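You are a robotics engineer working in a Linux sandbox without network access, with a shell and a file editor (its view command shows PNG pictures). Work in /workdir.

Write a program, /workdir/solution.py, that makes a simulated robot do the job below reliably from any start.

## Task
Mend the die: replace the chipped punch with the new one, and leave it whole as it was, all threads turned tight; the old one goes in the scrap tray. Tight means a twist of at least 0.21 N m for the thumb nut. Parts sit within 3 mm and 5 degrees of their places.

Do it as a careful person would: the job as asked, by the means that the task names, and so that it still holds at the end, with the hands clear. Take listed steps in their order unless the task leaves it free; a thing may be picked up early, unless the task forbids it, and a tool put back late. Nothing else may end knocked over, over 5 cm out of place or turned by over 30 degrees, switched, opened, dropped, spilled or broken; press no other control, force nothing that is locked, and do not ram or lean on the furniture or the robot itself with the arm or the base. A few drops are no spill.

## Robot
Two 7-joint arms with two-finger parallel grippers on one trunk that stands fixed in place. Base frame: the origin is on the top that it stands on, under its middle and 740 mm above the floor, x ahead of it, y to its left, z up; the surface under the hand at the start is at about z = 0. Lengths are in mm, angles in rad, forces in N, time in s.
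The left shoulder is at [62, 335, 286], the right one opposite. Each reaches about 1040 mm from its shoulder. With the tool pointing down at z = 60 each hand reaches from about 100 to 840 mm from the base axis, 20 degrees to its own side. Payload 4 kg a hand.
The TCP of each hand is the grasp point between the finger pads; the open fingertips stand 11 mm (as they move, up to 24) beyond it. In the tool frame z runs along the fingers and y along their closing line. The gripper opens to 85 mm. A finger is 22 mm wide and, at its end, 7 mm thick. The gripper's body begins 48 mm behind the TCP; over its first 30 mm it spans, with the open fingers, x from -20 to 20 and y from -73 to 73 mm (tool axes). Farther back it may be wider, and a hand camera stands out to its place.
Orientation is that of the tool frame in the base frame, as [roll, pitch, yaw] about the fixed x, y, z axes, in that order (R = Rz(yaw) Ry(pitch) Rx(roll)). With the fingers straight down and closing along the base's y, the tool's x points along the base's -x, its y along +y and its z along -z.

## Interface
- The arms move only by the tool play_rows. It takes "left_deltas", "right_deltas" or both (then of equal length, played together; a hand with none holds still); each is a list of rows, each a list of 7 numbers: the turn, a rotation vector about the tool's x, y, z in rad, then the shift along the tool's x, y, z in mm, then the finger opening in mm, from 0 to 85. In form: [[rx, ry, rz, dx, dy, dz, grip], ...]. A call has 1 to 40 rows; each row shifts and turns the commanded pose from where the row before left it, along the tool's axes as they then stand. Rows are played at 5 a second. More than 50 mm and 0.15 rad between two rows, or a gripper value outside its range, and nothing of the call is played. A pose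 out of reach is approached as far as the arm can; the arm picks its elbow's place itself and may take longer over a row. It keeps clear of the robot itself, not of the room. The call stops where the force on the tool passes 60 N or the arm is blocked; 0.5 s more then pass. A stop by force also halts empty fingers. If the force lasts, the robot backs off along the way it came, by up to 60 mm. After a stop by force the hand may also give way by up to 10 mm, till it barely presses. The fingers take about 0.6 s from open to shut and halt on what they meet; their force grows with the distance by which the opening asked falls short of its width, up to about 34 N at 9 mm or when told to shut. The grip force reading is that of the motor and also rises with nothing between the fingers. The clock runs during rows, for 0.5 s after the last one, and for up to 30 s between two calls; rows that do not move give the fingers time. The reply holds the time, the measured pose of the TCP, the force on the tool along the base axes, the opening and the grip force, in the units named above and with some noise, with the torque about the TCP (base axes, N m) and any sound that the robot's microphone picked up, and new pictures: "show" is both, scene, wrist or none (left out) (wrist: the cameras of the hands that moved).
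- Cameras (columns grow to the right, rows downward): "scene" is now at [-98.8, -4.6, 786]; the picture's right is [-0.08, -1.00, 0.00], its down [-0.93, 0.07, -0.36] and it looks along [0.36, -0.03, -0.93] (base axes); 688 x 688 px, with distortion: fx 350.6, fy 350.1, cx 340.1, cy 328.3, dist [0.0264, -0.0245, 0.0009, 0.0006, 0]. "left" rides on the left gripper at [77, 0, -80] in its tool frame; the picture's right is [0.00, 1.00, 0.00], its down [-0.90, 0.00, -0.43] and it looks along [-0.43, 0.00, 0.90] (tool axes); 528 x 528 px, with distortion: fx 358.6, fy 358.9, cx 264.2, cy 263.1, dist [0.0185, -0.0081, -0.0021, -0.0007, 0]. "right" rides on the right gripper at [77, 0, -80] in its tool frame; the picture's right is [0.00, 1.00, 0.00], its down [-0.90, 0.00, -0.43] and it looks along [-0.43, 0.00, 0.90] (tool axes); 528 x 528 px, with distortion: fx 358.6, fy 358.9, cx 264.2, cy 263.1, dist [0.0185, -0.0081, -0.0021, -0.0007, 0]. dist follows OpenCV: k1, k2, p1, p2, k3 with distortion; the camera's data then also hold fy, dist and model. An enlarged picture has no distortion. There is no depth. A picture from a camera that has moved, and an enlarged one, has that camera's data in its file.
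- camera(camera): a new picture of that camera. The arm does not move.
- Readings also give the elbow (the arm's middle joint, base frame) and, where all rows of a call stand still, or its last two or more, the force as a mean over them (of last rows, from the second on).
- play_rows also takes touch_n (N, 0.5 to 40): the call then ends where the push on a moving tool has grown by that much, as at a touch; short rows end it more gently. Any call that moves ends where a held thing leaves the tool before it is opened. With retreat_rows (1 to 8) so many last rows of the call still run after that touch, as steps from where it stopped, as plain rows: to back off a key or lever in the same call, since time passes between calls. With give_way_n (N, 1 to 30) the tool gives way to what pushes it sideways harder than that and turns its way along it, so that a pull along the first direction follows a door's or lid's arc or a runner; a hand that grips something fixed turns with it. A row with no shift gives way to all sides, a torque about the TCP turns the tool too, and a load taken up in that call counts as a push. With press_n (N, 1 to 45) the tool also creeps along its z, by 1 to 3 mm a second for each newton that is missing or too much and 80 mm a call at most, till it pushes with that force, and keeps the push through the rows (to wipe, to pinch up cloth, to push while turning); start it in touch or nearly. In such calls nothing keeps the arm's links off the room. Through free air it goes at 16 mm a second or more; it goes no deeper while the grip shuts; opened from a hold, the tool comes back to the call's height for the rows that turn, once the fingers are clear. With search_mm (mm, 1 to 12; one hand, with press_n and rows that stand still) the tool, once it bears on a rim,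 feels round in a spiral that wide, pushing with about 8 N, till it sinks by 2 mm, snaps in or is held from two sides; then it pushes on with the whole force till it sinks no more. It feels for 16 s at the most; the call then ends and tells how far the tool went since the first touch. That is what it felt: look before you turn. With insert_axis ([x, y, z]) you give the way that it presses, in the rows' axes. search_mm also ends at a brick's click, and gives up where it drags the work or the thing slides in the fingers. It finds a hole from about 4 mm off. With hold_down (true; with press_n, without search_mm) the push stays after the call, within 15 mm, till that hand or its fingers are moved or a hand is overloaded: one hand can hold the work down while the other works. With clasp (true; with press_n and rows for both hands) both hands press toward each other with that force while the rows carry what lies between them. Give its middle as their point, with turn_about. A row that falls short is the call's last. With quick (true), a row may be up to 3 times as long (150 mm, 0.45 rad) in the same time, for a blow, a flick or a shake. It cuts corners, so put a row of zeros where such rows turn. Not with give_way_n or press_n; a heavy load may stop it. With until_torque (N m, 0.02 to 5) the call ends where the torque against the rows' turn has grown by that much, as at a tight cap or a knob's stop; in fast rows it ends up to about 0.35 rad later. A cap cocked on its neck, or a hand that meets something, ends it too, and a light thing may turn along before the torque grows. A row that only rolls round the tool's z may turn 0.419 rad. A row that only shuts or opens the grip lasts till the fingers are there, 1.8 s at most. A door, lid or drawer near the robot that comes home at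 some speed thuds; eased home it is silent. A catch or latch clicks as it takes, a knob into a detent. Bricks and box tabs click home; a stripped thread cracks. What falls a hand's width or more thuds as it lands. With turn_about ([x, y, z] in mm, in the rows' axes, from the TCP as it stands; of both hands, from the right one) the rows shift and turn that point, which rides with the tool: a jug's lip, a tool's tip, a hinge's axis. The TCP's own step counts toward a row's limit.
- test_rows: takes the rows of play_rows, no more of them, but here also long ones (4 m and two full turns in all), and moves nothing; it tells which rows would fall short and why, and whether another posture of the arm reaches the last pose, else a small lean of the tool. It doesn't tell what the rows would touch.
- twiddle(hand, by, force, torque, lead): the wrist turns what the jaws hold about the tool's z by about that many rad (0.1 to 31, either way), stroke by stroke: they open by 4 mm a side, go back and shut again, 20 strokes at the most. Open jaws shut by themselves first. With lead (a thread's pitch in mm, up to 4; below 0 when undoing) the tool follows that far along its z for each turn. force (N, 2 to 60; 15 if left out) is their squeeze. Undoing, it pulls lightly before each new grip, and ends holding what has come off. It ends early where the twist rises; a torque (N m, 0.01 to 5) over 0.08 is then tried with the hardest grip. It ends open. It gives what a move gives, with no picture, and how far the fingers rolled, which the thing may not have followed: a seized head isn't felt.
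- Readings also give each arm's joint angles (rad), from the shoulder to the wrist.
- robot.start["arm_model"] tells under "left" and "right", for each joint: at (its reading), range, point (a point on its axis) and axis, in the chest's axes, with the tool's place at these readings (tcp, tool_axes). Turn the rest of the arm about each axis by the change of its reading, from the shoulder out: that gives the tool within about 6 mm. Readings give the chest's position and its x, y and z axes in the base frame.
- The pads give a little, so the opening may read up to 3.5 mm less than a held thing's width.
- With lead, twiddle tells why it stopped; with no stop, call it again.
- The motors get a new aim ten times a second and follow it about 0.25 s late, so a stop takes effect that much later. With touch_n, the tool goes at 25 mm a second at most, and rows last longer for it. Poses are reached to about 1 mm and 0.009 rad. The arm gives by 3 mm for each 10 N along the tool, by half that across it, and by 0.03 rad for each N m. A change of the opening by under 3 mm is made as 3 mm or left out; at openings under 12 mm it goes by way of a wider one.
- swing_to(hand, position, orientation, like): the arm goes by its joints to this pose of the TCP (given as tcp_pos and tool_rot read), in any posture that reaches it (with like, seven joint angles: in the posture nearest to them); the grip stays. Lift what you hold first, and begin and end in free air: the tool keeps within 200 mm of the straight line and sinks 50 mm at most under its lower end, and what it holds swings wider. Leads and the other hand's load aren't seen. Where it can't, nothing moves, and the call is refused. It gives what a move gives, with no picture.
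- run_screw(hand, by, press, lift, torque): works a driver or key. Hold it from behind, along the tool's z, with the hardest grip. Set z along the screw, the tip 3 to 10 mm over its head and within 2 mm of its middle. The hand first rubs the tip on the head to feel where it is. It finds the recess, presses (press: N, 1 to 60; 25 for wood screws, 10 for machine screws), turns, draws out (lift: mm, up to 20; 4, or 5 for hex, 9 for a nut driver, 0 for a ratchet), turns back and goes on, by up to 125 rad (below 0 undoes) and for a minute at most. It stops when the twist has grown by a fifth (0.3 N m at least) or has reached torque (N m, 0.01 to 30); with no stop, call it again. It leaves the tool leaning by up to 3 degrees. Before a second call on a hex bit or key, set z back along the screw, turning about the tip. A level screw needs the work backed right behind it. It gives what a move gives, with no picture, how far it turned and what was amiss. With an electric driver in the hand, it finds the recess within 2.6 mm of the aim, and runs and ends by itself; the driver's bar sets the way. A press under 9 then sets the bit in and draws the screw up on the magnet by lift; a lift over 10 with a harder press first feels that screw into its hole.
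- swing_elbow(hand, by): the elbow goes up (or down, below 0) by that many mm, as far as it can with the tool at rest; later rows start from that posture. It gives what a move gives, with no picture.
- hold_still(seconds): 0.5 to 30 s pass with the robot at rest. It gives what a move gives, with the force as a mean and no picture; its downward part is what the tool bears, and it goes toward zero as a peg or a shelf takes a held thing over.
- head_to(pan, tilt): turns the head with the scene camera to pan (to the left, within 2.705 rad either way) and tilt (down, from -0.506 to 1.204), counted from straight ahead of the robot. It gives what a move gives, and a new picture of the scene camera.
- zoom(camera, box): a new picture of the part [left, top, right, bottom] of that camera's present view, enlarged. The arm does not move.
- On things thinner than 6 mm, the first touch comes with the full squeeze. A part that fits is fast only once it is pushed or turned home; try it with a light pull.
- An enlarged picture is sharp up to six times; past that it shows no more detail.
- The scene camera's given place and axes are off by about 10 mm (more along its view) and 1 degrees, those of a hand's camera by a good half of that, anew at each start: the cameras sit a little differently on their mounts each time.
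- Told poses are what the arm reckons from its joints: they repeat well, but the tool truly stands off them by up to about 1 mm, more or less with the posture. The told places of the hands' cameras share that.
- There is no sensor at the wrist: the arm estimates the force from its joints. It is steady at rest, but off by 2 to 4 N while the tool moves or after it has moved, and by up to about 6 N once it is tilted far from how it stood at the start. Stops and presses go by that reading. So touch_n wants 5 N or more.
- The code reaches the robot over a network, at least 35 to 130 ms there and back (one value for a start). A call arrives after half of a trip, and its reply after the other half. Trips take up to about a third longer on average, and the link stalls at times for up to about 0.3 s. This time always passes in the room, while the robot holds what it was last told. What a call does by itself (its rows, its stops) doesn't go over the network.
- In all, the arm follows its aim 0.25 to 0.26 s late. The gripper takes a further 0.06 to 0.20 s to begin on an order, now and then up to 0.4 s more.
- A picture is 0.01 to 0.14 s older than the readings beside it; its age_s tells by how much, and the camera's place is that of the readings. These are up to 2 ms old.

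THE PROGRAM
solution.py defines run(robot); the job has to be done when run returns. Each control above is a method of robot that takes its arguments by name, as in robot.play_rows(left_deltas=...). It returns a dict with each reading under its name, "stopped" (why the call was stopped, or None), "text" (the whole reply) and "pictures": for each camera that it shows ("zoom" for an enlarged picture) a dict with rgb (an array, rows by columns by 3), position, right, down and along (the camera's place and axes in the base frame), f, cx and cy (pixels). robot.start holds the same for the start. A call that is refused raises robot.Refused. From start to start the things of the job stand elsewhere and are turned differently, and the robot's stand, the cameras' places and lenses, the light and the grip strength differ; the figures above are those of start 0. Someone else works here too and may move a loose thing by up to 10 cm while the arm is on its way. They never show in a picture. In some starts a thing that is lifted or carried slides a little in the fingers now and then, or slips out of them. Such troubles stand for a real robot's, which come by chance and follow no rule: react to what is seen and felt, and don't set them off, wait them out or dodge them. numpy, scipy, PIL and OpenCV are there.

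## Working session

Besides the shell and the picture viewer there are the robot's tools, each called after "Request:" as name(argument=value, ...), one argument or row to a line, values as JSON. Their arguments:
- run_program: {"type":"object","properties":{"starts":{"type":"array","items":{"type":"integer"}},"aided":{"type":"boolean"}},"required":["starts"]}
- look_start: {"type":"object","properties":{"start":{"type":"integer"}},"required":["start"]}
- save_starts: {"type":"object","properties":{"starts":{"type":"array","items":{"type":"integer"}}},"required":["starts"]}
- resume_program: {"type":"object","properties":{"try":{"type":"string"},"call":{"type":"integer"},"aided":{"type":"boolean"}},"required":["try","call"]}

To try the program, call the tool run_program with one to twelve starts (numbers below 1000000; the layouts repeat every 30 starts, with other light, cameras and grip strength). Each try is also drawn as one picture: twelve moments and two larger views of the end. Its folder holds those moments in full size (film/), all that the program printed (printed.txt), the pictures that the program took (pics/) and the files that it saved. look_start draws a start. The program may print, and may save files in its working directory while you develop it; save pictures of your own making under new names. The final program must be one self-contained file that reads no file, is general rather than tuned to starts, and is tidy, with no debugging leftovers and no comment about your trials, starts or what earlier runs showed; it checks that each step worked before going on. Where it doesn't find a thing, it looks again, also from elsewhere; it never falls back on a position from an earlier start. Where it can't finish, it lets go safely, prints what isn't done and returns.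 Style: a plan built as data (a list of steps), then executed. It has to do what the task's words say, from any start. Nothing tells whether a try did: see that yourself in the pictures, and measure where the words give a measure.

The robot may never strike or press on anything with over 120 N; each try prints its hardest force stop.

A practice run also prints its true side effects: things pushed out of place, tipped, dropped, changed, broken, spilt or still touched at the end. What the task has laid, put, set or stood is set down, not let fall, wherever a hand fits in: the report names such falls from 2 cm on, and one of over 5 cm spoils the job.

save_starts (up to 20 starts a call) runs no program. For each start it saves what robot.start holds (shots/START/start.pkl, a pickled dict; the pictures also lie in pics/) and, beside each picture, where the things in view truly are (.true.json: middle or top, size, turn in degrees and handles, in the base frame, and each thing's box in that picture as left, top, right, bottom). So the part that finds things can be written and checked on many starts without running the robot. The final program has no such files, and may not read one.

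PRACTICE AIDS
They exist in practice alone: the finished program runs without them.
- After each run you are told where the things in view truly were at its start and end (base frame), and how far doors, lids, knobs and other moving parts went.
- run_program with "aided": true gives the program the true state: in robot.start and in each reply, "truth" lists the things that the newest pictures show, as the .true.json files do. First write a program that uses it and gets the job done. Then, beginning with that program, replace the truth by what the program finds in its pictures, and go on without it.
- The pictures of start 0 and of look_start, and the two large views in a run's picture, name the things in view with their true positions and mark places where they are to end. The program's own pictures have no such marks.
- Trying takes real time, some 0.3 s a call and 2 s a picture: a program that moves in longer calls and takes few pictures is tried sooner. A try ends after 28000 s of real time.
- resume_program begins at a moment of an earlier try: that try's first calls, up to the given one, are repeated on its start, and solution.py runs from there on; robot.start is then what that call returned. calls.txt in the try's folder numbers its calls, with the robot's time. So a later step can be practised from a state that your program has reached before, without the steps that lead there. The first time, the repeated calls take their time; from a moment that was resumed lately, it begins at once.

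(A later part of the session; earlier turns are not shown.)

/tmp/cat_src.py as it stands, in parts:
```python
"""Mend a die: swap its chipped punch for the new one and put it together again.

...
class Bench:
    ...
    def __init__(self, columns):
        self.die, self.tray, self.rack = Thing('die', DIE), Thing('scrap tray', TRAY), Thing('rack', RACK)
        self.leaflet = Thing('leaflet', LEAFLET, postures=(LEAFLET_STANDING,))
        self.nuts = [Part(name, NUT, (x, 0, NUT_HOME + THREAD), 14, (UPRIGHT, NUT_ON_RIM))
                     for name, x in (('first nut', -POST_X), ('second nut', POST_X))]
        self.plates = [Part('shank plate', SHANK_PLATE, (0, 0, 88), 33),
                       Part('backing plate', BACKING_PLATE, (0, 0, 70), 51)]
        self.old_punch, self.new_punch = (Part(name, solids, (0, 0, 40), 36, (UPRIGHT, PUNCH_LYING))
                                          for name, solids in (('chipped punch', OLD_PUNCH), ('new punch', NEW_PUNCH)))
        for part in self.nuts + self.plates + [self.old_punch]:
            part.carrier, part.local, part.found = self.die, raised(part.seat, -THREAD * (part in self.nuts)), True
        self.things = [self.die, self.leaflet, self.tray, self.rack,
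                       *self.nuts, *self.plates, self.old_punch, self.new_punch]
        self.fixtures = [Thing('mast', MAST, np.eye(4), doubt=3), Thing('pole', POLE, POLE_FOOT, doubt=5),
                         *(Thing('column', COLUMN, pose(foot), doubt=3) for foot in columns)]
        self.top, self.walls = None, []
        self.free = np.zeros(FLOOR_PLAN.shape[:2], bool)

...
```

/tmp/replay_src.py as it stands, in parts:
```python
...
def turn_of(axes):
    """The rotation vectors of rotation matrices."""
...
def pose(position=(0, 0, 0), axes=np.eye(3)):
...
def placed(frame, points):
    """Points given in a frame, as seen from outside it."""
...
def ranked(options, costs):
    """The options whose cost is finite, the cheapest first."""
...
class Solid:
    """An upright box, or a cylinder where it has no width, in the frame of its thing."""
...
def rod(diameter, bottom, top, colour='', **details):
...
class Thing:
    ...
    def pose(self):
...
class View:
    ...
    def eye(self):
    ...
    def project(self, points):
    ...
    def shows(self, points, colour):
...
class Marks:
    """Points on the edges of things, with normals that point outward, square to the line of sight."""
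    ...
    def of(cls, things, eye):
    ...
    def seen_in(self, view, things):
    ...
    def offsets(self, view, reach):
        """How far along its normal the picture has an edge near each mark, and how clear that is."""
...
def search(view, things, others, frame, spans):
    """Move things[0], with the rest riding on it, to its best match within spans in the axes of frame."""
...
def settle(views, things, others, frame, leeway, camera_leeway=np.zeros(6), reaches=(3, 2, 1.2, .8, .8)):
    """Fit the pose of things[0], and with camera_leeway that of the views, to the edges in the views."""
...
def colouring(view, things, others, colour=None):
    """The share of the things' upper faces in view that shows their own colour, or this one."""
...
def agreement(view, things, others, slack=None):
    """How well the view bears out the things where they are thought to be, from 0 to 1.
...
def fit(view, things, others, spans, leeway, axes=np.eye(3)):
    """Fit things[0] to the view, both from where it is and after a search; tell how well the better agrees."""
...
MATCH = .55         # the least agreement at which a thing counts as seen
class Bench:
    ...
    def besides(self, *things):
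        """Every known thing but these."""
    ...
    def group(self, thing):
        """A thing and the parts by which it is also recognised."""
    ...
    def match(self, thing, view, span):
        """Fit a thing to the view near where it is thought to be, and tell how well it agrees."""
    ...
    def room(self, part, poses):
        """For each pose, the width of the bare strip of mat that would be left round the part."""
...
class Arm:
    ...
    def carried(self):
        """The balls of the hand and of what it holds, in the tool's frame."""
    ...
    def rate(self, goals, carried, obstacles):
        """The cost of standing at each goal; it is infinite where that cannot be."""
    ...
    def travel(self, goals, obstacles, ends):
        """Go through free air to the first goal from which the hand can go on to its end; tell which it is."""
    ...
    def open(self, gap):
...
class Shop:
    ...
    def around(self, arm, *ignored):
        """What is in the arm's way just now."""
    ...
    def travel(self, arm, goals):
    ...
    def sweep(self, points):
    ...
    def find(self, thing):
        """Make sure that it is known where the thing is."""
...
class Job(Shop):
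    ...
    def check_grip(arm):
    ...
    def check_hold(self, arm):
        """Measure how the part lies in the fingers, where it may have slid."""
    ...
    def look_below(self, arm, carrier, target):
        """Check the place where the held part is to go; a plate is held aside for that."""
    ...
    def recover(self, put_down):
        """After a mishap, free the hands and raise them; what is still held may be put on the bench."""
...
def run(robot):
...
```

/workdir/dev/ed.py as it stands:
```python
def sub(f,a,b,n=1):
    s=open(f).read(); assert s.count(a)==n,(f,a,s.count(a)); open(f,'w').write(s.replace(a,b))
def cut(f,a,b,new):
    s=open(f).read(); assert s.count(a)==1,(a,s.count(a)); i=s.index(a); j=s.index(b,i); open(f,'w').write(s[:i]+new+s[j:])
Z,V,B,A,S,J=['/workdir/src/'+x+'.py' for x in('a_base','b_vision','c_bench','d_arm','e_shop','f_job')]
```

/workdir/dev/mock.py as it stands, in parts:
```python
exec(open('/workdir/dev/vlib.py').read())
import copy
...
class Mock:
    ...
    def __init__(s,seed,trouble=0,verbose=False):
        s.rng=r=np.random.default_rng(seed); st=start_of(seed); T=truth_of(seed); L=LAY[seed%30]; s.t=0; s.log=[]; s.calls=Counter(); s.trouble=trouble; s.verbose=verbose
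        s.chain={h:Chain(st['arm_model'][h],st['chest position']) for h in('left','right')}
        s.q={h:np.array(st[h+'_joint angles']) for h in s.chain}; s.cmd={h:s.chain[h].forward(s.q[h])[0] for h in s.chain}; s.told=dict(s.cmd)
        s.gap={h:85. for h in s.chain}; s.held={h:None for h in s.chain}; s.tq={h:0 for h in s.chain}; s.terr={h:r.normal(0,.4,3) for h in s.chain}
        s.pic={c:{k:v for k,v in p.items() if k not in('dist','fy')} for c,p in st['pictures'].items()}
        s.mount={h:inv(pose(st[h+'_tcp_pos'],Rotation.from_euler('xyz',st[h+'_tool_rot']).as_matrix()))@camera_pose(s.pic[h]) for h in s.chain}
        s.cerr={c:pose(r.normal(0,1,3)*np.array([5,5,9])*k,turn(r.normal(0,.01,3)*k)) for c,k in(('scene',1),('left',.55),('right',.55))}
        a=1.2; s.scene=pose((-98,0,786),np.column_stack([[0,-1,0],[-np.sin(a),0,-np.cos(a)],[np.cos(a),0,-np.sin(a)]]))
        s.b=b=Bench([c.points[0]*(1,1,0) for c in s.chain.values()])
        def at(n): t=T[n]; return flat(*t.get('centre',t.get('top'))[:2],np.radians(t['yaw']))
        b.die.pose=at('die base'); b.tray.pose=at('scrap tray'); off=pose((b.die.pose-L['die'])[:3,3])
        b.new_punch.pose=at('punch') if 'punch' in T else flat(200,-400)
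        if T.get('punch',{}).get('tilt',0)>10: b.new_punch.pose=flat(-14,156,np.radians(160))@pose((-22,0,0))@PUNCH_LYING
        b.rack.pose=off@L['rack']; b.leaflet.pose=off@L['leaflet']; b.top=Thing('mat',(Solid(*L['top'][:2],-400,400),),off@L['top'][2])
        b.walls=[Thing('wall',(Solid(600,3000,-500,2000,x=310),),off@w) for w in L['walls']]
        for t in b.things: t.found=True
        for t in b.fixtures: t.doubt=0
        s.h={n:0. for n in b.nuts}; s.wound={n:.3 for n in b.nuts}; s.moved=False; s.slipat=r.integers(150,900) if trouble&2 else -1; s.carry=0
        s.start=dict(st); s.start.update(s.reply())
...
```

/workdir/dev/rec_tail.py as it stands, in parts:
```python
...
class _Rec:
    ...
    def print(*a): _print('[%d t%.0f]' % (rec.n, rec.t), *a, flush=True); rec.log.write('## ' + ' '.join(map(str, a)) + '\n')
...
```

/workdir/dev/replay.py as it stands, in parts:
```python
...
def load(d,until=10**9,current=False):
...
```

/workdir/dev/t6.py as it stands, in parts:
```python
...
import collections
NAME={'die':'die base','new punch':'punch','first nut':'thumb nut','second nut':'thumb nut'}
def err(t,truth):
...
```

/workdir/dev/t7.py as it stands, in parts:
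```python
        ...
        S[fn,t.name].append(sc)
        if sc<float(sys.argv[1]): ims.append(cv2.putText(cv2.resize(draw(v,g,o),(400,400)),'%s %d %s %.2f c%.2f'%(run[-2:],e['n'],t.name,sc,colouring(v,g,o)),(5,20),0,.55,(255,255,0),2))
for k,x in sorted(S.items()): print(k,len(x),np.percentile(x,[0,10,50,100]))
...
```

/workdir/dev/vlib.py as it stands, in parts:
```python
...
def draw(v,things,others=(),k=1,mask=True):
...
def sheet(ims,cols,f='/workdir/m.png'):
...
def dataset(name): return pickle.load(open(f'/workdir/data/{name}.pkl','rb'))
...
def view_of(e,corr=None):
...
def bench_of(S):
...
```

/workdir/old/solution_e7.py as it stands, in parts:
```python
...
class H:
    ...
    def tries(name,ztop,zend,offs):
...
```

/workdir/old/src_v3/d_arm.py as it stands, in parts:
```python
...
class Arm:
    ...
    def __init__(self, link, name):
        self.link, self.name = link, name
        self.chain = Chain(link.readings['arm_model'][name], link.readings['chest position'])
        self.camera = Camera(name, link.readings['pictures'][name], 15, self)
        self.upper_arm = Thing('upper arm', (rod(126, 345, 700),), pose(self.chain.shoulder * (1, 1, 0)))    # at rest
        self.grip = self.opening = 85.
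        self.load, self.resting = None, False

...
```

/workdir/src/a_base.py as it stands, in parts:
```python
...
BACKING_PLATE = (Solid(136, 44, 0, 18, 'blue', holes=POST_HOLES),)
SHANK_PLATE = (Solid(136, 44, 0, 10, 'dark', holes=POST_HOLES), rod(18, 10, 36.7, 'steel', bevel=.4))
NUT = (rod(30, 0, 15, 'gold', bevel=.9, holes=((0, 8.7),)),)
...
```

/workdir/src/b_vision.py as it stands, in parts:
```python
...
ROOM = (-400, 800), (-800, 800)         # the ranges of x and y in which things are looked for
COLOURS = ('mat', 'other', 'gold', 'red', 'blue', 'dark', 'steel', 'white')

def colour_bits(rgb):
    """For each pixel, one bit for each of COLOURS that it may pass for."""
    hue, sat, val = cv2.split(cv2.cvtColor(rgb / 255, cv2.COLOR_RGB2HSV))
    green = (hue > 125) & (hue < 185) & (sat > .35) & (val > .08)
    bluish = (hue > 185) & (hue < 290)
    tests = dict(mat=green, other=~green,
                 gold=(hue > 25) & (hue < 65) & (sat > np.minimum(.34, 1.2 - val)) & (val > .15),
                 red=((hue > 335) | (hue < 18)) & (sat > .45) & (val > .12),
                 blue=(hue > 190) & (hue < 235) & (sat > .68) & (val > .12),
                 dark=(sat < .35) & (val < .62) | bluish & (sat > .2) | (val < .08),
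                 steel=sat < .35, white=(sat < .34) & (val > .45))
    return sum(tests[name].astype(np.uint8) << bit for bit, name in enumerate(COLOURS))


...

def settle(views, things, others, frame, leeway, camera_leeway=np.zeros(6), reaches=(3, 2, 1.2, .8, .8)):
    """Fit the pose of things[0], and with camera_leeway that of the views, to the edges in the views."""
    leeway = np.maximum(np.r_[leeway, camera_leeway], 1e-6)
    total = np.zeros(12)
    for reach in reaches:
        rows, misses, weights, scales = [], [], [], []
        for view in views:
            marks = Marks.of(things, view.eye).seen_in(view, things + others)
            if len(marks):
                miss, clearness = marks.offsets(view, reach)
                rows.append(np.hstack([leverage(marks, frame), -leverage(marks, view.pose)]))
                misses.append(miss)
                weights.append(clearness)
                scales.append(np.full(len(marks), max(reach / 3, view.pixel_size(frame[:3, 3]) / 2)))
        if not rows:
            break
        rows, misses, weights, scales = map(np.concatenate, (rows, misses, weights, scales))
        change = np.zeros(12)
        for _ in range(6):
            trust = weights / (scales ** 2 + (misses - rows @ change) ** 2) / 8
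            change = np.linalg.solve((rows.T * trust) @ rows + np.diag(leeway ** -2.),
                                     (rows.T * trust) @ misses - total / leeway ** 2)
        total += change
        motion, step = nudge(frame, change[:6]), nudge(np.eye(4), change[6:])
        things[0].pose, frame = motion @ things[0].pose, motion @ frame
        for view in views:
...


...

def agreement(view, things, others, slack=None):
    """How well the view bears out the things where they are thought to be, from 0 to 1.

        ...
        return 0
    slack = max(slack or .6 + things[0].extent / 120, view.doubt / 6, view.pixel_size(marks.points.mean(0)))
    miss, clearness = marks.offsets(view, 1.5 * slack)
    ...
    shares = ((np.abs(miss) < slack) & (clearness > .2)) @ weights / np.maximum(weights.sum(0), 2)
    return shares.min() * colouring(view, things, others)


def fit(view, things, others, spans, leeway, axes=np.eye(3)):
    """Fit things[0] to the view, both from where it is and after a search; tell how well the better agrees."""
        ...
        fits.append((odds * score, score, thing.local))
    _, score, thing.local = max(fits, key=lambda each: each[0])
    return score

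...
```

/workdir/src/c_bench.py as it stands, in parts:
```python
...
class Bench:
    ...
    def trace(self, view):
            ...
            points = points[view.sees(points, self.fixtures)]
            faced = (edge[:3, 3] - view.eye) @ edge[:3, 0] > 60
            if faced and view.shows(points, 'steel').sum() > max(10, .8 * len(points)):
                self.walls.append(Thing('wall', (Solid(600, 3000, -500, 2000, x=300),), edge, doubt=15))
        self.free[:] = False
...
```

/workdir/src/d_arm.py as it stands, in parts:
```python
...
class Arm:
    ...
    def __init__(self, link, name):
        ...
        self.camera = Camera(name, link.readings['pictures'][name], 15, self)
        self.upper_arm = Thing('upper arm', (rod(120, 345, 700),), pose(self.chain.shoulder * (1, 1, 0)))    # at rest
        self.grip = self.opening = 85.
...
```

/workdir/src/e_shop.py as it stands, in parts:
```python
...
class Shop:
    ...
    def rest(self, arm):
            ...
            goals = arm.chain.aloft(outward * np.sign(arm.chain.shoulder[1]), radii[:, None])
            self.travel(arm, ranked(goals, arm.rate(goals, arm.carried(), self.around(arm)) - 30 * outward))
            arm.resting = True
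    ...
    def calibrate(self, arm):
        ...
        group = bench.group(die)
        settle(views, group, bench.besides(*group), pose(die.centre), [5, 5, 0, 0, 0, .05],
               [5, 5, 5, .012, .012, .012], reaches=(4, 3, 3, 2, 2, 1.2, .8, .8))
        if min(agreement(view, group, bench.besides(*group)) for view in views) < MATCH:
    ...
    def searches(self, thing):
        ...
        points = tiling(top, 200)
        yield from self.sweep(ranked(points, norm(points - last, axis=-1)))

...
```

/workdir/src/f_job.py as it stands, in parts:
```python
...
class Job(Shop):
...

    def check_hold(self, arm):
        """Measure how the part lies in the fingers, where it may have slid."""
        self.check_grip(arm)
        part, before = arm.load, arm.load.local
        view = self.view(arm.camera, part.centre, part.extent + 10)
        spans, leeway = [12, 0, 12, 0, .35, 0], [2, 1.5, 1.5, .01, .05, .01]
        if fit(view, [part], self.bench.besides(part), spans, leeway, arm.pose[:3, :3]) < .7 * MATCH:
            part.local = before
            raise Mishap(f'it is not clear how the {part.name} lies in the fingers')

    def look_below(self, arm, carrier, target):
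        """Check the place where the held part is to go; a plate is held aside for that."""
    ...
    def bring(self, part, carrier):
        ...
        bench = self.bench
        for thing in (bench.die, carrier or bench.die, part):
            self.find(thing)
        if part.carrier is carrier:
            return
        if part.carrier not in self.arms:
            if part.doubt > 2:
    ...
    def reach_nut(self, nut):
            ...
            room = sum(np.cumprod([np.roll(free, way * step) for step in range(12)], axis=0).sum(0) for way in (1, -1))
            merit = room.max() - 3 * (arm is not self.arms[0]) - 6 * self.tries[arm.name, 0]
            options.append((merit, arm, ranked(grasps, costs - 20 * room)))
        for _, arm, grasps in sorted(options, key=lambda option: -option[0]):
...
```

```bash
cd /workdir; cat > /tmp/e.py <<'E'
exec(open('dev/ed.py').read())
sub(Z,"SHANK_PLATE = (Solid(136, 44, 0, 10, 'dark',","SHANK_PLATE = (Solid(136, 44, 0, 10, 'black',")
sub(V,"COLOURS = ('mat', 'other', 'gold', 'red', 'blue', 'dark', 'steel', 'white')","COLOURS = ('mat', 'other', 'gold', 'red', 'blue', 'dark', 'black', 'steel', 'white')\nCOARSE, FINE = (3, 2, 1.2, .8, .8), (1.2, .8, .8)       # how far edges are looked for, round by round")
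sub(V,"""    return sum(tests[name].astype(np.uint8) << bit""","""    tests['black'] = tests['dark'] & ~tests['blue']
    return sum(tests[name].astype(np.uint16) << bit""")
sub(V,"camera_leeway=np.zeros(6), reaches=(3, 2, 1.2, .8, .8)):","reaches, camera_leeway=np.zeros(6)):")
sub(V,"def agreement(view, things, others, slack=None):","def agreement(view, things, others, colour=None):")
sub(V,"slack = max(slack or .6 + things[0].extent / 120,","slack = max(.6 + things[0].extent / 120,")
sub(V,"return shares.min() * colouring(view, things, others)","return shares.min() * colouring(view, things, others, colour)")
cut(V,"def fit(view,","    _, score, thing.local = max(",'''def fit(view, things, others, spans, leeway, axes=np.eye(3), colour=None):
    """Fit things[0] to the view, from where it is and after a search; tell how well the best fit agrees."""
    thing, before, fits = things[0], things[0].local, []
    for odds, reaches, searching in ((1, COARSE, False), (.95, FINE, False), (.9, COARSE, True)):
        thing.local = before
        if searching:
            search(view, things, others, pose(thing.centre, axes), spans)
        settle([view], [thing], things[1:] + others, pose(thing.centre, axes), leeway, reaches)
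        score = agreement(view, things, others, colour)
        fits.append((odds * score, score, thing.local))
''')
sub(S,"""pose(die.centre), [5, 5, 0, 0, 0, .05],
               [5, 5, 5, .012, .012, .012], reaches=(4, 3, 3, 2, 2, 1.2, .8, .8))""","""pose(die.centre), [5, 5, 0, 0, 0, .05],
               (4, 3, 2.5, *COARSE), camera_leeway=[5, 5, 5, .012, .012, .012])""")
sub(S,"(4, 3, 2.5, *COARSE)","(4, 3, 3, 2, 2, *FINE)")
# wall behind the leaflet
sub(B,"""            faced = (edge[:3, 3] - view.eye) @ edge[:3, 0] > 60
            if faced and view.shows(points, 'steel').sum() > max(10, .8 * len(points)):""","""            faced = (edge[:3, 3] - view.eye) @ edge[:3, 0] > 60
            behind_leaflet = self.leaflet.known and self.leaflet.pose[:3, 2] @ edge[:3, 0] < -.5
            if behind_leaflet or faced and view.shows(points, 'steel').sum() > max(10, .8 * len(points)):""")
sub(A,"rod(120, 345, 700)","rod(126, 345, 700)")
sub(S,"""            self.travel(arm, ranked(goals, arm.rate(goals, arm.carried(), self.around(arm)) - 30 * outward))""",
"""            costs = arm.rate(goals, arm.carried(), self.around(arm)) - 30 * outward - radii / 20
            self.travel(arm, ranked(goals, costs))""")
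sub(S,"""        yield from self.sweep(ranked(points, norm(points - last, axis=-1)))""","""        distances = norm((points - last)[:, :2], axis=-1)
        yield from self.sweep(ranked(points, np.where(distances < 500, distances, np.inf)))""")
sub(J,"""            merit = room.max() - 3 * (arm is not self.arms[0]) - 6 * self.tries[arm.name, 0]
            options.append((merit, arm, ranked(grasps, costs - 20 * room)))""","""            if free.any():
                merit = room.max() - 3 * (arm is not self.arms[0]) - 6 * self.tries[arm.name, 0]
                options.append((merit, arm, ranked(grasps, costs - 20 * room)))""")
cut(J,"    def check_hold(self, arm):","    def look_below(",'''    def check_hold(self, arm):
        """Measure how the part lies in the fingers, where it may have slid.  It mirrors them, so has no colour."""
        self.check_grip(arm)
        part, before = arm.load, arm.load.local
        view = self.view(arm.camera, part.centre, part.extent + 10)
        spans, leeway = [12, 0, 12, 0, .35, 0], [2, 1.5, 1.5, .01, .05, .01]
        if fit(view, [part], self.bench.besides(part), spans, leeway, arm.pose[:3, :3], 'other') < .7 * MATCH:
            part.local = before

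''')
sub(J,"""        for thing in (bench.die, carrier or bench.die, part):
            self.find(thing)
""","""        for thing in (bench.die, carrier or bench.die, part):
            if not thing.known:
                self.recover(put_down=True)
                self.find(thing)
""")
E
python3 /tmp/e.py; cat /tmp/bash_jobs.1000/bbe91c04c3b4/stdout; ls data
```

```text
012_start0.pkl
012_start1.pkl
012_start4.pkl
014_start1.pkl
014_start14.pkl
014_start2.pkl
014_start23.pkl
014_start4.pkl
016_start33.pkl
016_start35.pkl
016_start36.pkl
016_start37.pkl
016_start38.pkl
016_start39.pkl
016_start42.pkl
016_start44.pkl
```

```bash
cd /workdir; cat > dev/t8.py <<'E'
"""usage: t8.py least runs... : scores and errors of locate / check_hold views with the present code"""
exec(open('/workdir/dev/vlib.py').read())
import collections, multiprocessing as mp
NAME={'die':'die base','new punch':'punch','first nut':'thumb nut','second nut':'thumb nut'}
MID={'die':57,'new punch':22,'chipped punch':22,'first nut':7.5,'second nut':7.5,'shank plate':18.3,'backing plate':9,'scrap tray':13}
def err(t,truth):
    c=[x for x in truth if x['name']==NAME.get(t.name,t.name) and 'centre' in x]
    if not c or t.name not in MID: return None
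    p=t.pose[:3,3]+MID[t.name]*t.pose[:3,2]; x=min(c,key=lambda x:norm(p-x['centre']))
    return norm(p[:2]-x['centre'][:2]),p[2]-x['centre'][2],np.degrees(np.arccos(min(1,t.pose[2,2])))-x['tilt']
def one(run):
    out=[]
    for e in dataset(run):
        fn=e['fn'].split('<')[0]
        if e['cam']=='scene' or not e['who'] or fn not in('locate','check_hold') or e['doubt']>2: continue
        if fn=='locate' and 'strokes' in e['fn'] and e['n']%3: continue
        b=bench_of(e['before']); v=view_of(e); t=b[e['who']]; g=b.group(t); o=b.besides(*g); e0=err(t,e['truth'])
        if e0 is None or e0[0]>8+t.doubt: continue
        if fn=='check_hold': col='other'; sc=fit(v,[t],o,[12,0,12,0,.35,0],[2,1.5,1.5,.01,.05,.01],e['tool'][:3,:3],col)
        else: col=None; sc=b.match(t,v,6+max(v.doubt,t.doubt))
        er=err(t,e['truth']); c=colouring(v,g,o,col); im=None
        if sc<float(sys.argv[1]) or er[0]>2.6 or abs(er[1])>2.6 or abs(er[2])>3.5:
            im=cv2.resize(draw(v,g,o),(380,380))
            cv2.putText(im,'%s %d %s'%(run[-2:],e['n'],t.name),(5,16),0,.5,(255,255,0),1); cv2.putText(im,'%.2f c%.2f e%.1f %.1f %.0f'%(sc,c,*er),(5,34),0,.5,(255,255,0),1)
        out.append((fn,t.name.replace('first ','').replace('second ',''),sc,c,er,im))
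    return out
R=sum(mp.Pool(2).map(one,sys.argv[2:],1),[]); S=collections.defaultdict(list)
for r in R: S[r[:2]].append((r[2],r[3],r[4][0],abs(r[4][1]),abs(r[4][2])))
for k,x in sorted(S.items()):
    x=np.array(x); print('%-28s%4d'%(' '.join(k),len(x)),'score',np.percentile(x[:,0],[0,2,50]),'col',np.percentile(x[:,1],[0,2,50]),'xy',np.percentile(x[:,2],[50,98,100]),'z',np.percentile(x[:,3],[50,100]),'tilt',np.percentile(x[:,4],[50,100]))
ims=[r[5] for r in R if r[5] is not None]; print(len(ims))
if ims: sheet(ims[::1+len(ims)//21][:20],5)
E
export OMP_NUM_THREADS=1 OPENBLAS_NUM_THREADS=1; time python3 dev/t8.py .62 $(ls data | grep '^01[46]' | sed 's/.pkl//')
```

```text
check_hold backing plate     108 score [0.72 0.77 0.9 ] col [1. 1. 1.] xy [1.05 3.   3.1 ] z [0.67 1.46] tilt [0.4  0.95]
check_hold chipped punch      52 score [0.7  0.7  0.81] col [1. 1. 1.] xy [2.15 5.1  5.23] z [0.75 4.19] tilt [0.72 4.34]
check_hold new punch          68 score [0.78 0.82 0.88] col [1. 1. 1.] xy [1.39 3.59 4.77] z [ 0.31 15.19] tilt [0.61 5.18]
check_hold nut               291 score [0.75 0.89 1.  ] col [1. 1. 1.] xy [1.19 2.35 3.43] z [0.3  1.72] tilt [0.48 0.99]
check_hold shank plate       104 score [0.85 0.86 0.97] col [0.97 0.97 1.  ] xy [1.26 2.49 2.69] z [0.32 1.45] tilt [0.22 0.84]
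locate backing plate          99 score [0.79 0.83 1.  ] col [0.96 0.96 1.  ] xy [1.09 2.9  3.23] z [0.   0.44] tilt [0. 0.]
locate chipped punch          50 score [0.79 0.83 0.95] col [1. 1. 1.] xy [1.14 2.16 2.41] z [0.09 0.26] tilt [0. 2.]
locate die                   150 score [0.33 0.52 0.96] col [0.54 0.63 1.  ] xy [1.16 2.6  2.87] z [0. 0.] tilt [0. 0.]
locate new punch              63 score [0.63 0.66 0.91] col [0.71 0.89 1.  ] xy [1.09 2.75 3.45] z [0.   0.63] tilt [0.   0.49]
locate nut                   420 score [0.87 0.9  1.  ] col [1. 1. 1.] xy [1.05 2.35 3.37] z [0.65 4.24] tilt [0. 0.]
locate scrap tray             17 score [0.9  0.9  0.96] col [0.97 0.98 1.  ] xy [0.99 2.12 2.22] z [0. 0.] tilt [0. 0.]
locate shank plate            93 score [0.86 0.87 0.98] col [1. 1. 1.] xy [1.07 2.2  2.48] z [0.3  0.97] tilt [0. 0.]
57
real	1m12.536s
user	2m22.762s
sys	0m0.675s
```

View /workdir/m.png

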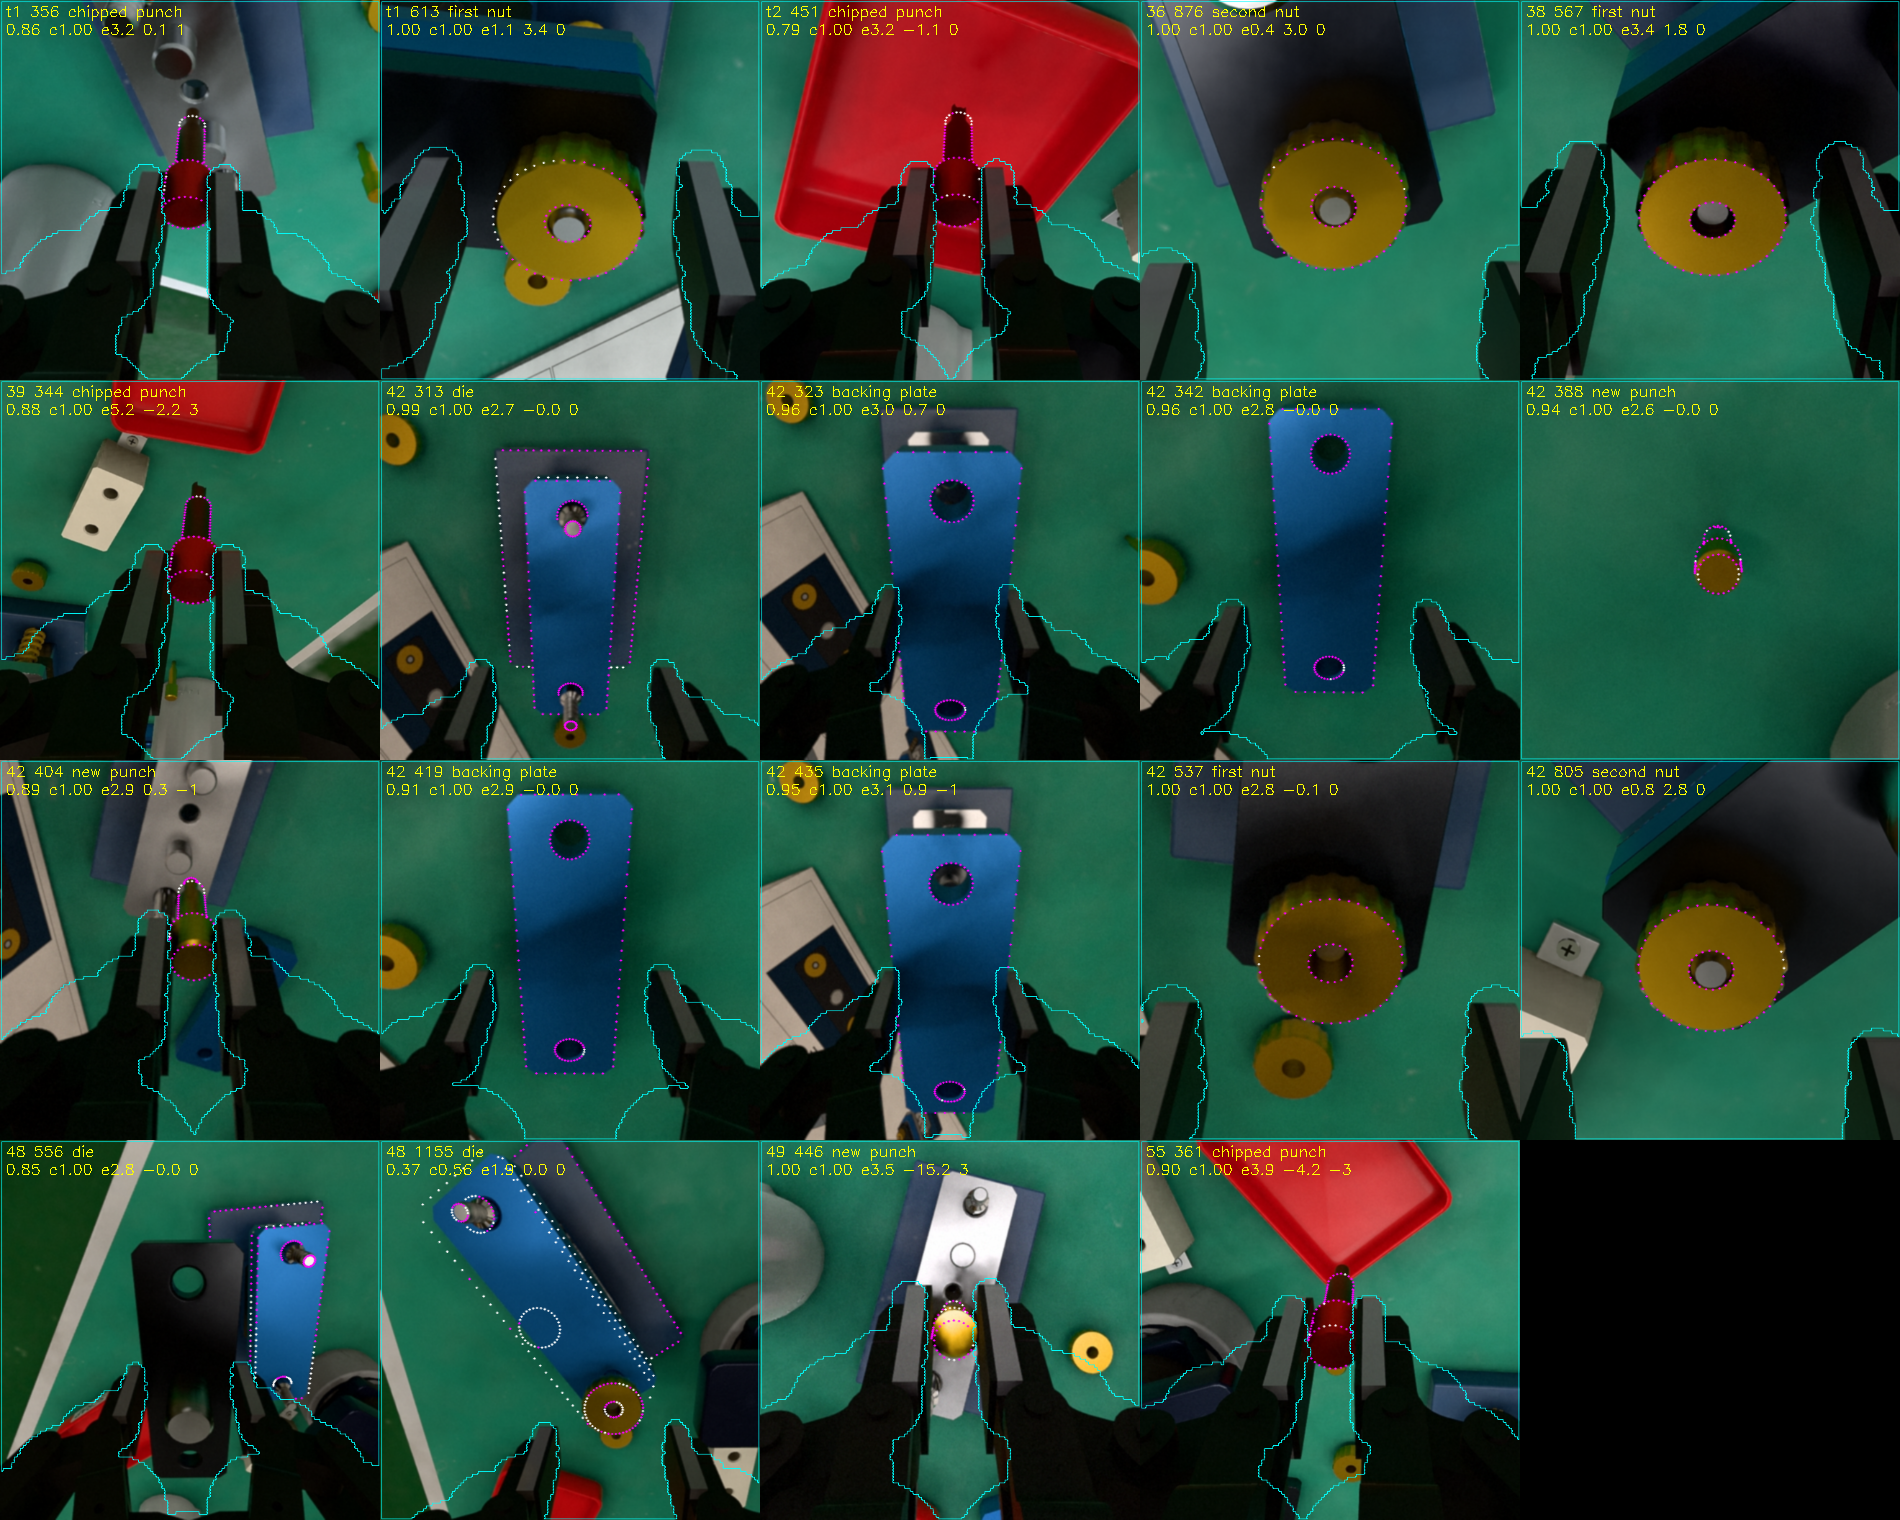

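```bash
cd /workdir; cat > /tmp/a.py <<'E'
exec(open('/workdir/dev/vlib.py').read())
NAME={'die':'die base','new punch':'punch','first nut':'thumb nut','second nut':'thumb nut'}
ims=[]
for run in sorted(x[:-4] for x in os.listdir('data')):
    last=None
    for e in dataset(run):
        if not e['fn'].startswith('check_hold'): continue
        b=bench_of(e['before']); t=b[e['who']]
        c=[x for x in e['truth'] if x['name']==NAME.get(t.name,t.name) and 'centre' in x]
        if not c: continue
        x=min(c,key=lambda x:norm(t.centre-x['centre'])); p=placed(inv(e['tool']),np.array([x['centre']]))[0]
        first='lower' not in e['fn']
        if first: 
            last=(p,x['tilt']); 
            if 'punch' in t.name and len(ims)<8 and run[:3]=='016':
                v=view_of(e); im=draw(v,[t],[],k=2,mask=False); q=(v.project(t.pose[None,:3,3]+20*t.pose[:3,2])[0]*2).astype(int); ims.append(cv2.resize((255*(im[max(q[1]-200,0):q[1]+200,q[0]-150:q[0]+150]/255)**.6).astype(np.uint8),(450,600)))
        elif last and (norm(p-last[0])>2 or abs(x['tilt']-last[1])>2): print(run,e['n'],t.name,p-last[0],x['tilt'],last[1])
sheet(ims,4)
E
python3 /tmp/a.py
```

```text
012_start1 355 backing plate [-0.15 -0.15  3.21] 1 0
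012_start1 357 backing plate [0.16 0.64 2.79] 2 0
014_start1 261 shank plate [-0.34 -0.09  3.8 ] 0 0
014_start1 263 shank plate [-0.15  0.65  4.11] 0 0
014_start1 465 shank plate [-0.2   0.59  2.3 ] 0 0
014_start19 345 shank plate [ 0.54 -0.17  3.8 ] 1 0
014_start19 347 shank plate [ 0.93 -0.32  3.5 ] 0 0
014_start23 435 chipped punch [-0.19 -0.34 -0.67] 4 1
016_start35 514 shank plate [ 0.36 -0.08  2.18] 0 0
016_start35 516 shank plate [0.18 0.24 2.35] 0 0
016_start36 263 shank plate [ 1.4  -0.37 -1.63] 0 0
016_start38 144 first nut [-0.12  2.5   1.12] 0 0
016_start38 234 second nut [-1.35  2.11  1.  ] 0 1
016_start39 291 backing plate [ 0.27 -1.03  3.59] 1 0
016_start39 293 backing plate [ 0.28 -0.35  3.39] 0 0
016_start39 346 chipped punch [ 0.33 -0.43  0.34] 5 0
016_start48 327 backing plate [-1.01 -0.28  6.2 ] 3 0
016_start48 329 backing plate [-0.37 -0.19  5.04] 1 0
016_start48 524 backing plate [1.32 0.85 3.19] 0 0
016_start48 526 backing plate [1.44 1.19 3.68] 1 0
016_start49 187 first nut [-1.67 -1.55 -0.6 ] 1 0
016_start49 319 second nut [-2.25 -0.7  -0.69] 1 0
016_start49 321 second nut [-1.8  -0.69 -1.19] 1 0
016_start49 386 backing plate [-0.32  0.4   5.6 ] 2 0
016_start49 388 backing plate [0.24 0.33 5.76] 0 0
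016_start49 448 new punch [0.15 1.3  0.52] 6 2
016_start55 361 chipped punch [-0.01  1.02 -0.  ] 4 0
016_start55 363 chipped punch [-0.48  1.17  0.45] 4 0
016_start56 477 new punch [ 1.14 -1.67 -0.08] 1 1
```

View /workdir/m.png

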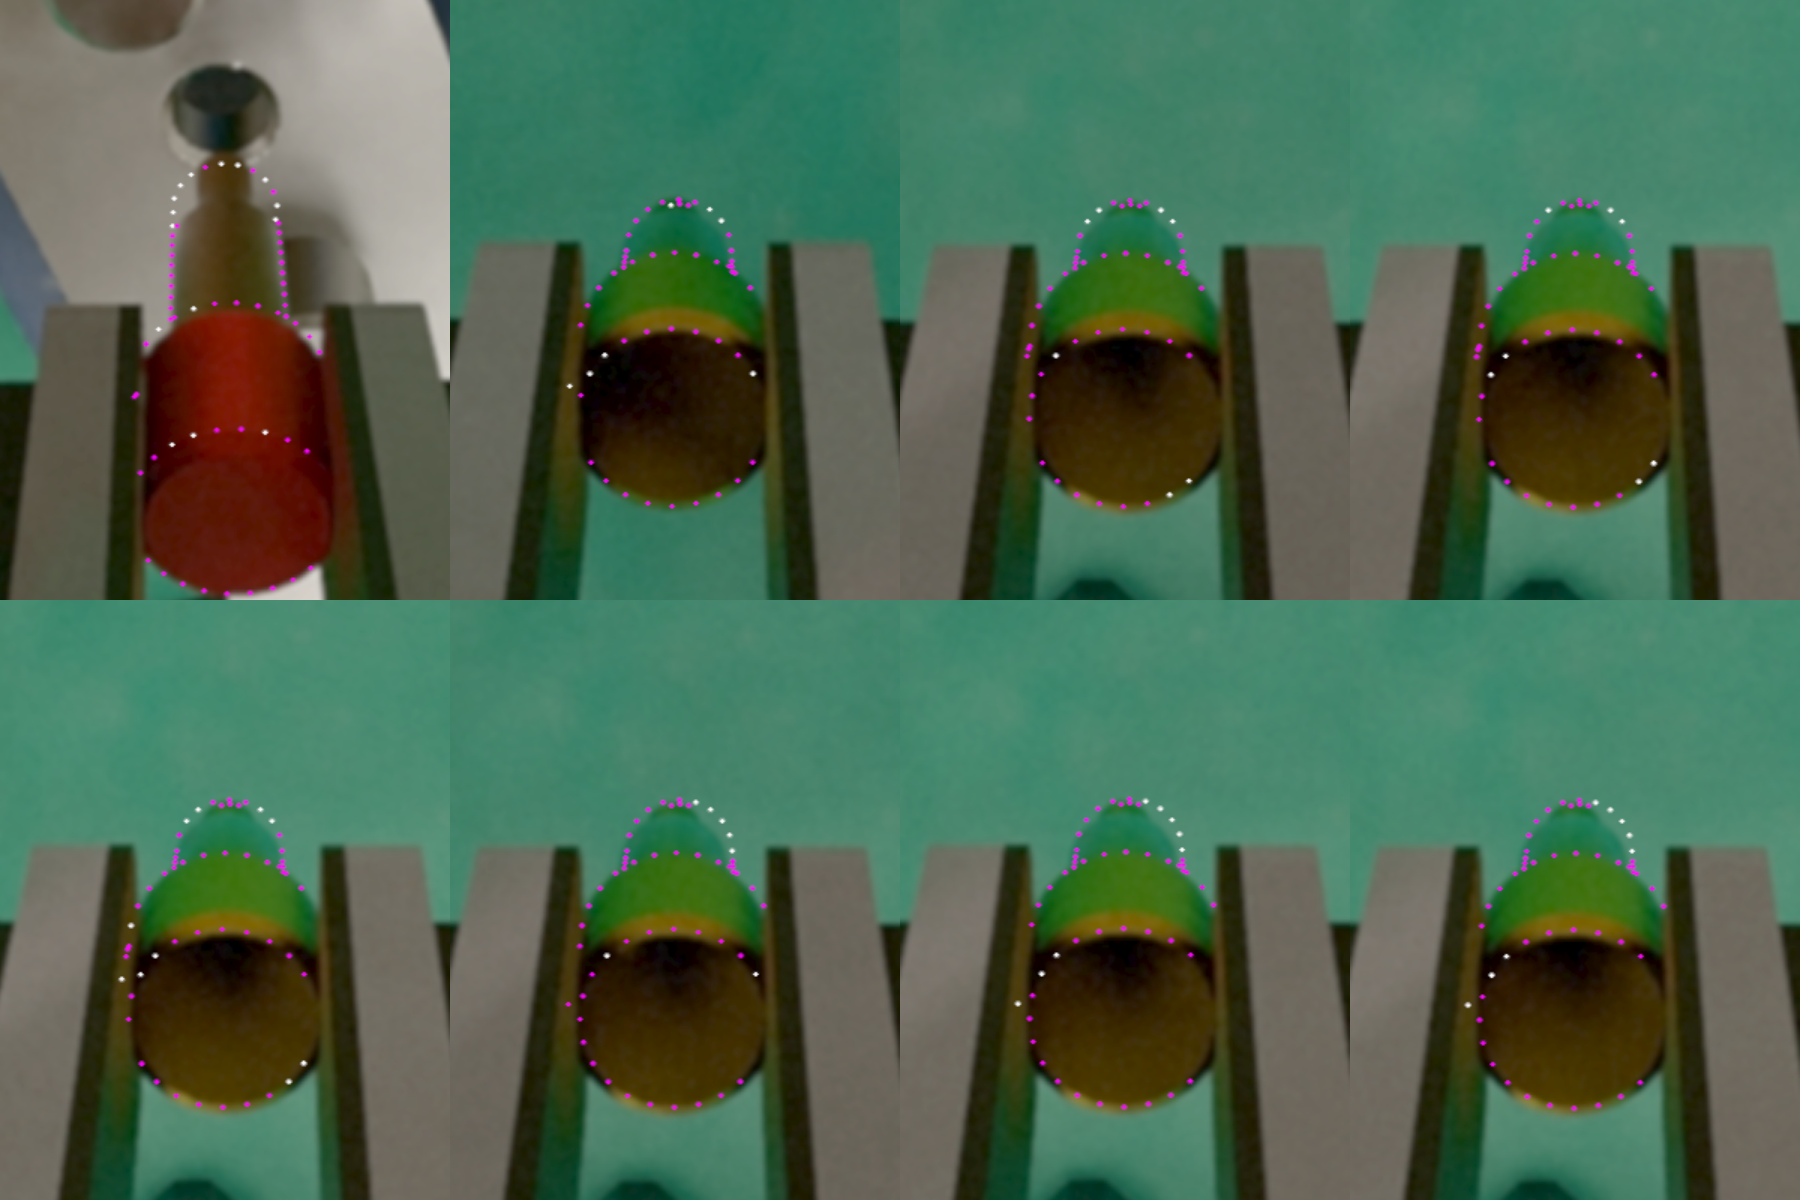

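```bash
cd /workdir; cat > /tmp/a.py <<'E'
exec(open('/workdir/dev/vlib.py').read())
D={'chipped punch':[],'new punch':[]}
for run in sorted(x[:-4] for x in os.listdir('data') if x[:3]!='012'):
    for e in dataset(run):
        if e['who'] in D and e['cam']!='scene' and e['doubt']<2 and ((e['fn'].startswith('check_hold') and 'lower' not in e['fn']) or e['fn'].startswith('locate<straddle')): D[e['who']].append((e,view_of(e)))
def score(name,solids):
    s=[];dz=[]
    for e,v in D[name]:
        b=bench_of(e['before']); t=b[name]; t.solids=solids; t.body=solids[0]; o=b.besides(t); P=t.pose
        hold=e['fn'].startswith('check')
        settle([v],[t],o,pose(t.centre,e['tool'][:3,:3] if hold else np.eye(3)),[2,1.5,1.5,.01,.05,.01] if hold else [2,2,.3,0,0,0],(2,1.2,.8,.8))
        m=Marks.of([t],v.eye).seen_in(v,[t]+o)
        if len(m)<10: continue
        miss,c=m.offsets(v,.8); s.append((np.exp(-(miss/.3)**2)*c).mean())
        if hold: dz.append(np.abs(turn_of(P[:3,:3].T@t.pose[:3,:3])[:2]).max())
    return np.mean(s),np.degrees(np.mean(dz))
for name,col in(('chipped punch','red'),('new punch','gold')):
    p=dict(bb=12,bev=.9,tip=5,body=9,hb=30,tb=0)
    mk=lambda p:(rod(14,p['hb'],44,col,bevel=p['bev'],flanks=True),rod(p['body'],p['bb'],p['hb'],flanks=True),rod(p['tip'],p['tb'],p['bb'],flanks=True))
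    print(name,len(D[name]))
    for k,vals in(('bb',(6,10,11,12,13,14,16)),('bev',(0,.3,.6,.9,1.2)),('tip',(4,4.5,5,5.5,6)),('body',(8,8.5,9,9.5,10)),('hb',(29,30,31,32)),('tb',(0,1,2,3)),('bb',(10,11,12,13,14,16))):
        r=[score(name,mk({**p,k:x})) for x in vals]; p[k]=vals[int(np.argmax([a for a,_ in r]))]; print(' ',k,' '.join('%g:%.3f/%.1f'%(x,*a) for x,a in zip(vals,r)))
    print(p)
E
export OMP_NUM_THREADS=1 OPENBLAS_NUM_THREADS=1; time python3 /tmp/a.py
```

```text
chipped punch 37
  bb 6:0.592/0.8 10:0.611/0.5 11:0.625/0.6 12:0.609/0.8 13:0.602/0.7 14:0.602/0.7 16:0.592/0.7
  bev 0:0.689/0.3 0.3:0.615/0.4 0.6:0.611/0.6 0.9:0.625/0.6 1.2:0.586/0.5
  tip 4:0.647/0.6 4.5:0.670/0.4 5:0.689/0.3 5.5:0.676/0.4 6:0.655/0.6
  body 8:0.638/0.4 8.5:0.678/0.4 9:0.689/0.3 9.5:0.659/0.5 10:0.626/0.6
  hb 29:0.682/0.6 30:0.689/0.3 31:0.736/0.6 32:0.655/0.6
  tb 0:0.736/0.6 1:0.723/0.4 2:0.726/0.8 3:0.719/0.4
  bb 10:0.715/0.6 11:0.736/0.6 12:0.730/0.4 13:0.718/0.6 14:0.714/0.5 16:0.703/0.4
{'bb': 11, 'bev': 0, 'tip': 5, 'body': 9, 'hb': 31, 'tb': 0}
new punch 56
  bb 6:0.647/0.4 10:0.718/0.5 11:0.737/0.5 12:0.709/0.5 13:0.677/0.6 14:0.673/0.5 16:0.649/0.5
  bev 0:0.721/0.3 0.3:0.696/0.3 0.6:0.702/0.5 0.9:0.737/0.5 1.2:0.704/0.3
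  tip 4:0.659/1.0 4.5:0.708/0.7 5:0.737/0.5 5.5:0.695/0.3 6:0.640/0.2
  body 8:0.598/0.6 8.5:0.693/0.6 9:0.737/0.5 9.5:0.653/0.5 10:0.580/0.5
  hb 29:0.693/0.7 30:0.737/0.5 31:0.663/0.9 32:0.624/0.4
  tb 0:0.737/0.5 1:0.713/1.1 2:0.685/1.1 3:0.671/1.1
  bb 10:0.718/0.5 11:0.737/0.5 12:0.709/0.5 13:0.677/0.6 14:0.673/0.5 16:0.649/0.5
{'bb': 11, 'bev': 0.9, 'tip': 5, 'body': 9, 'hb': 30, 'tb': 0}
real	0m48.933s
user	0m48.570s
sys	0m0.404s
```

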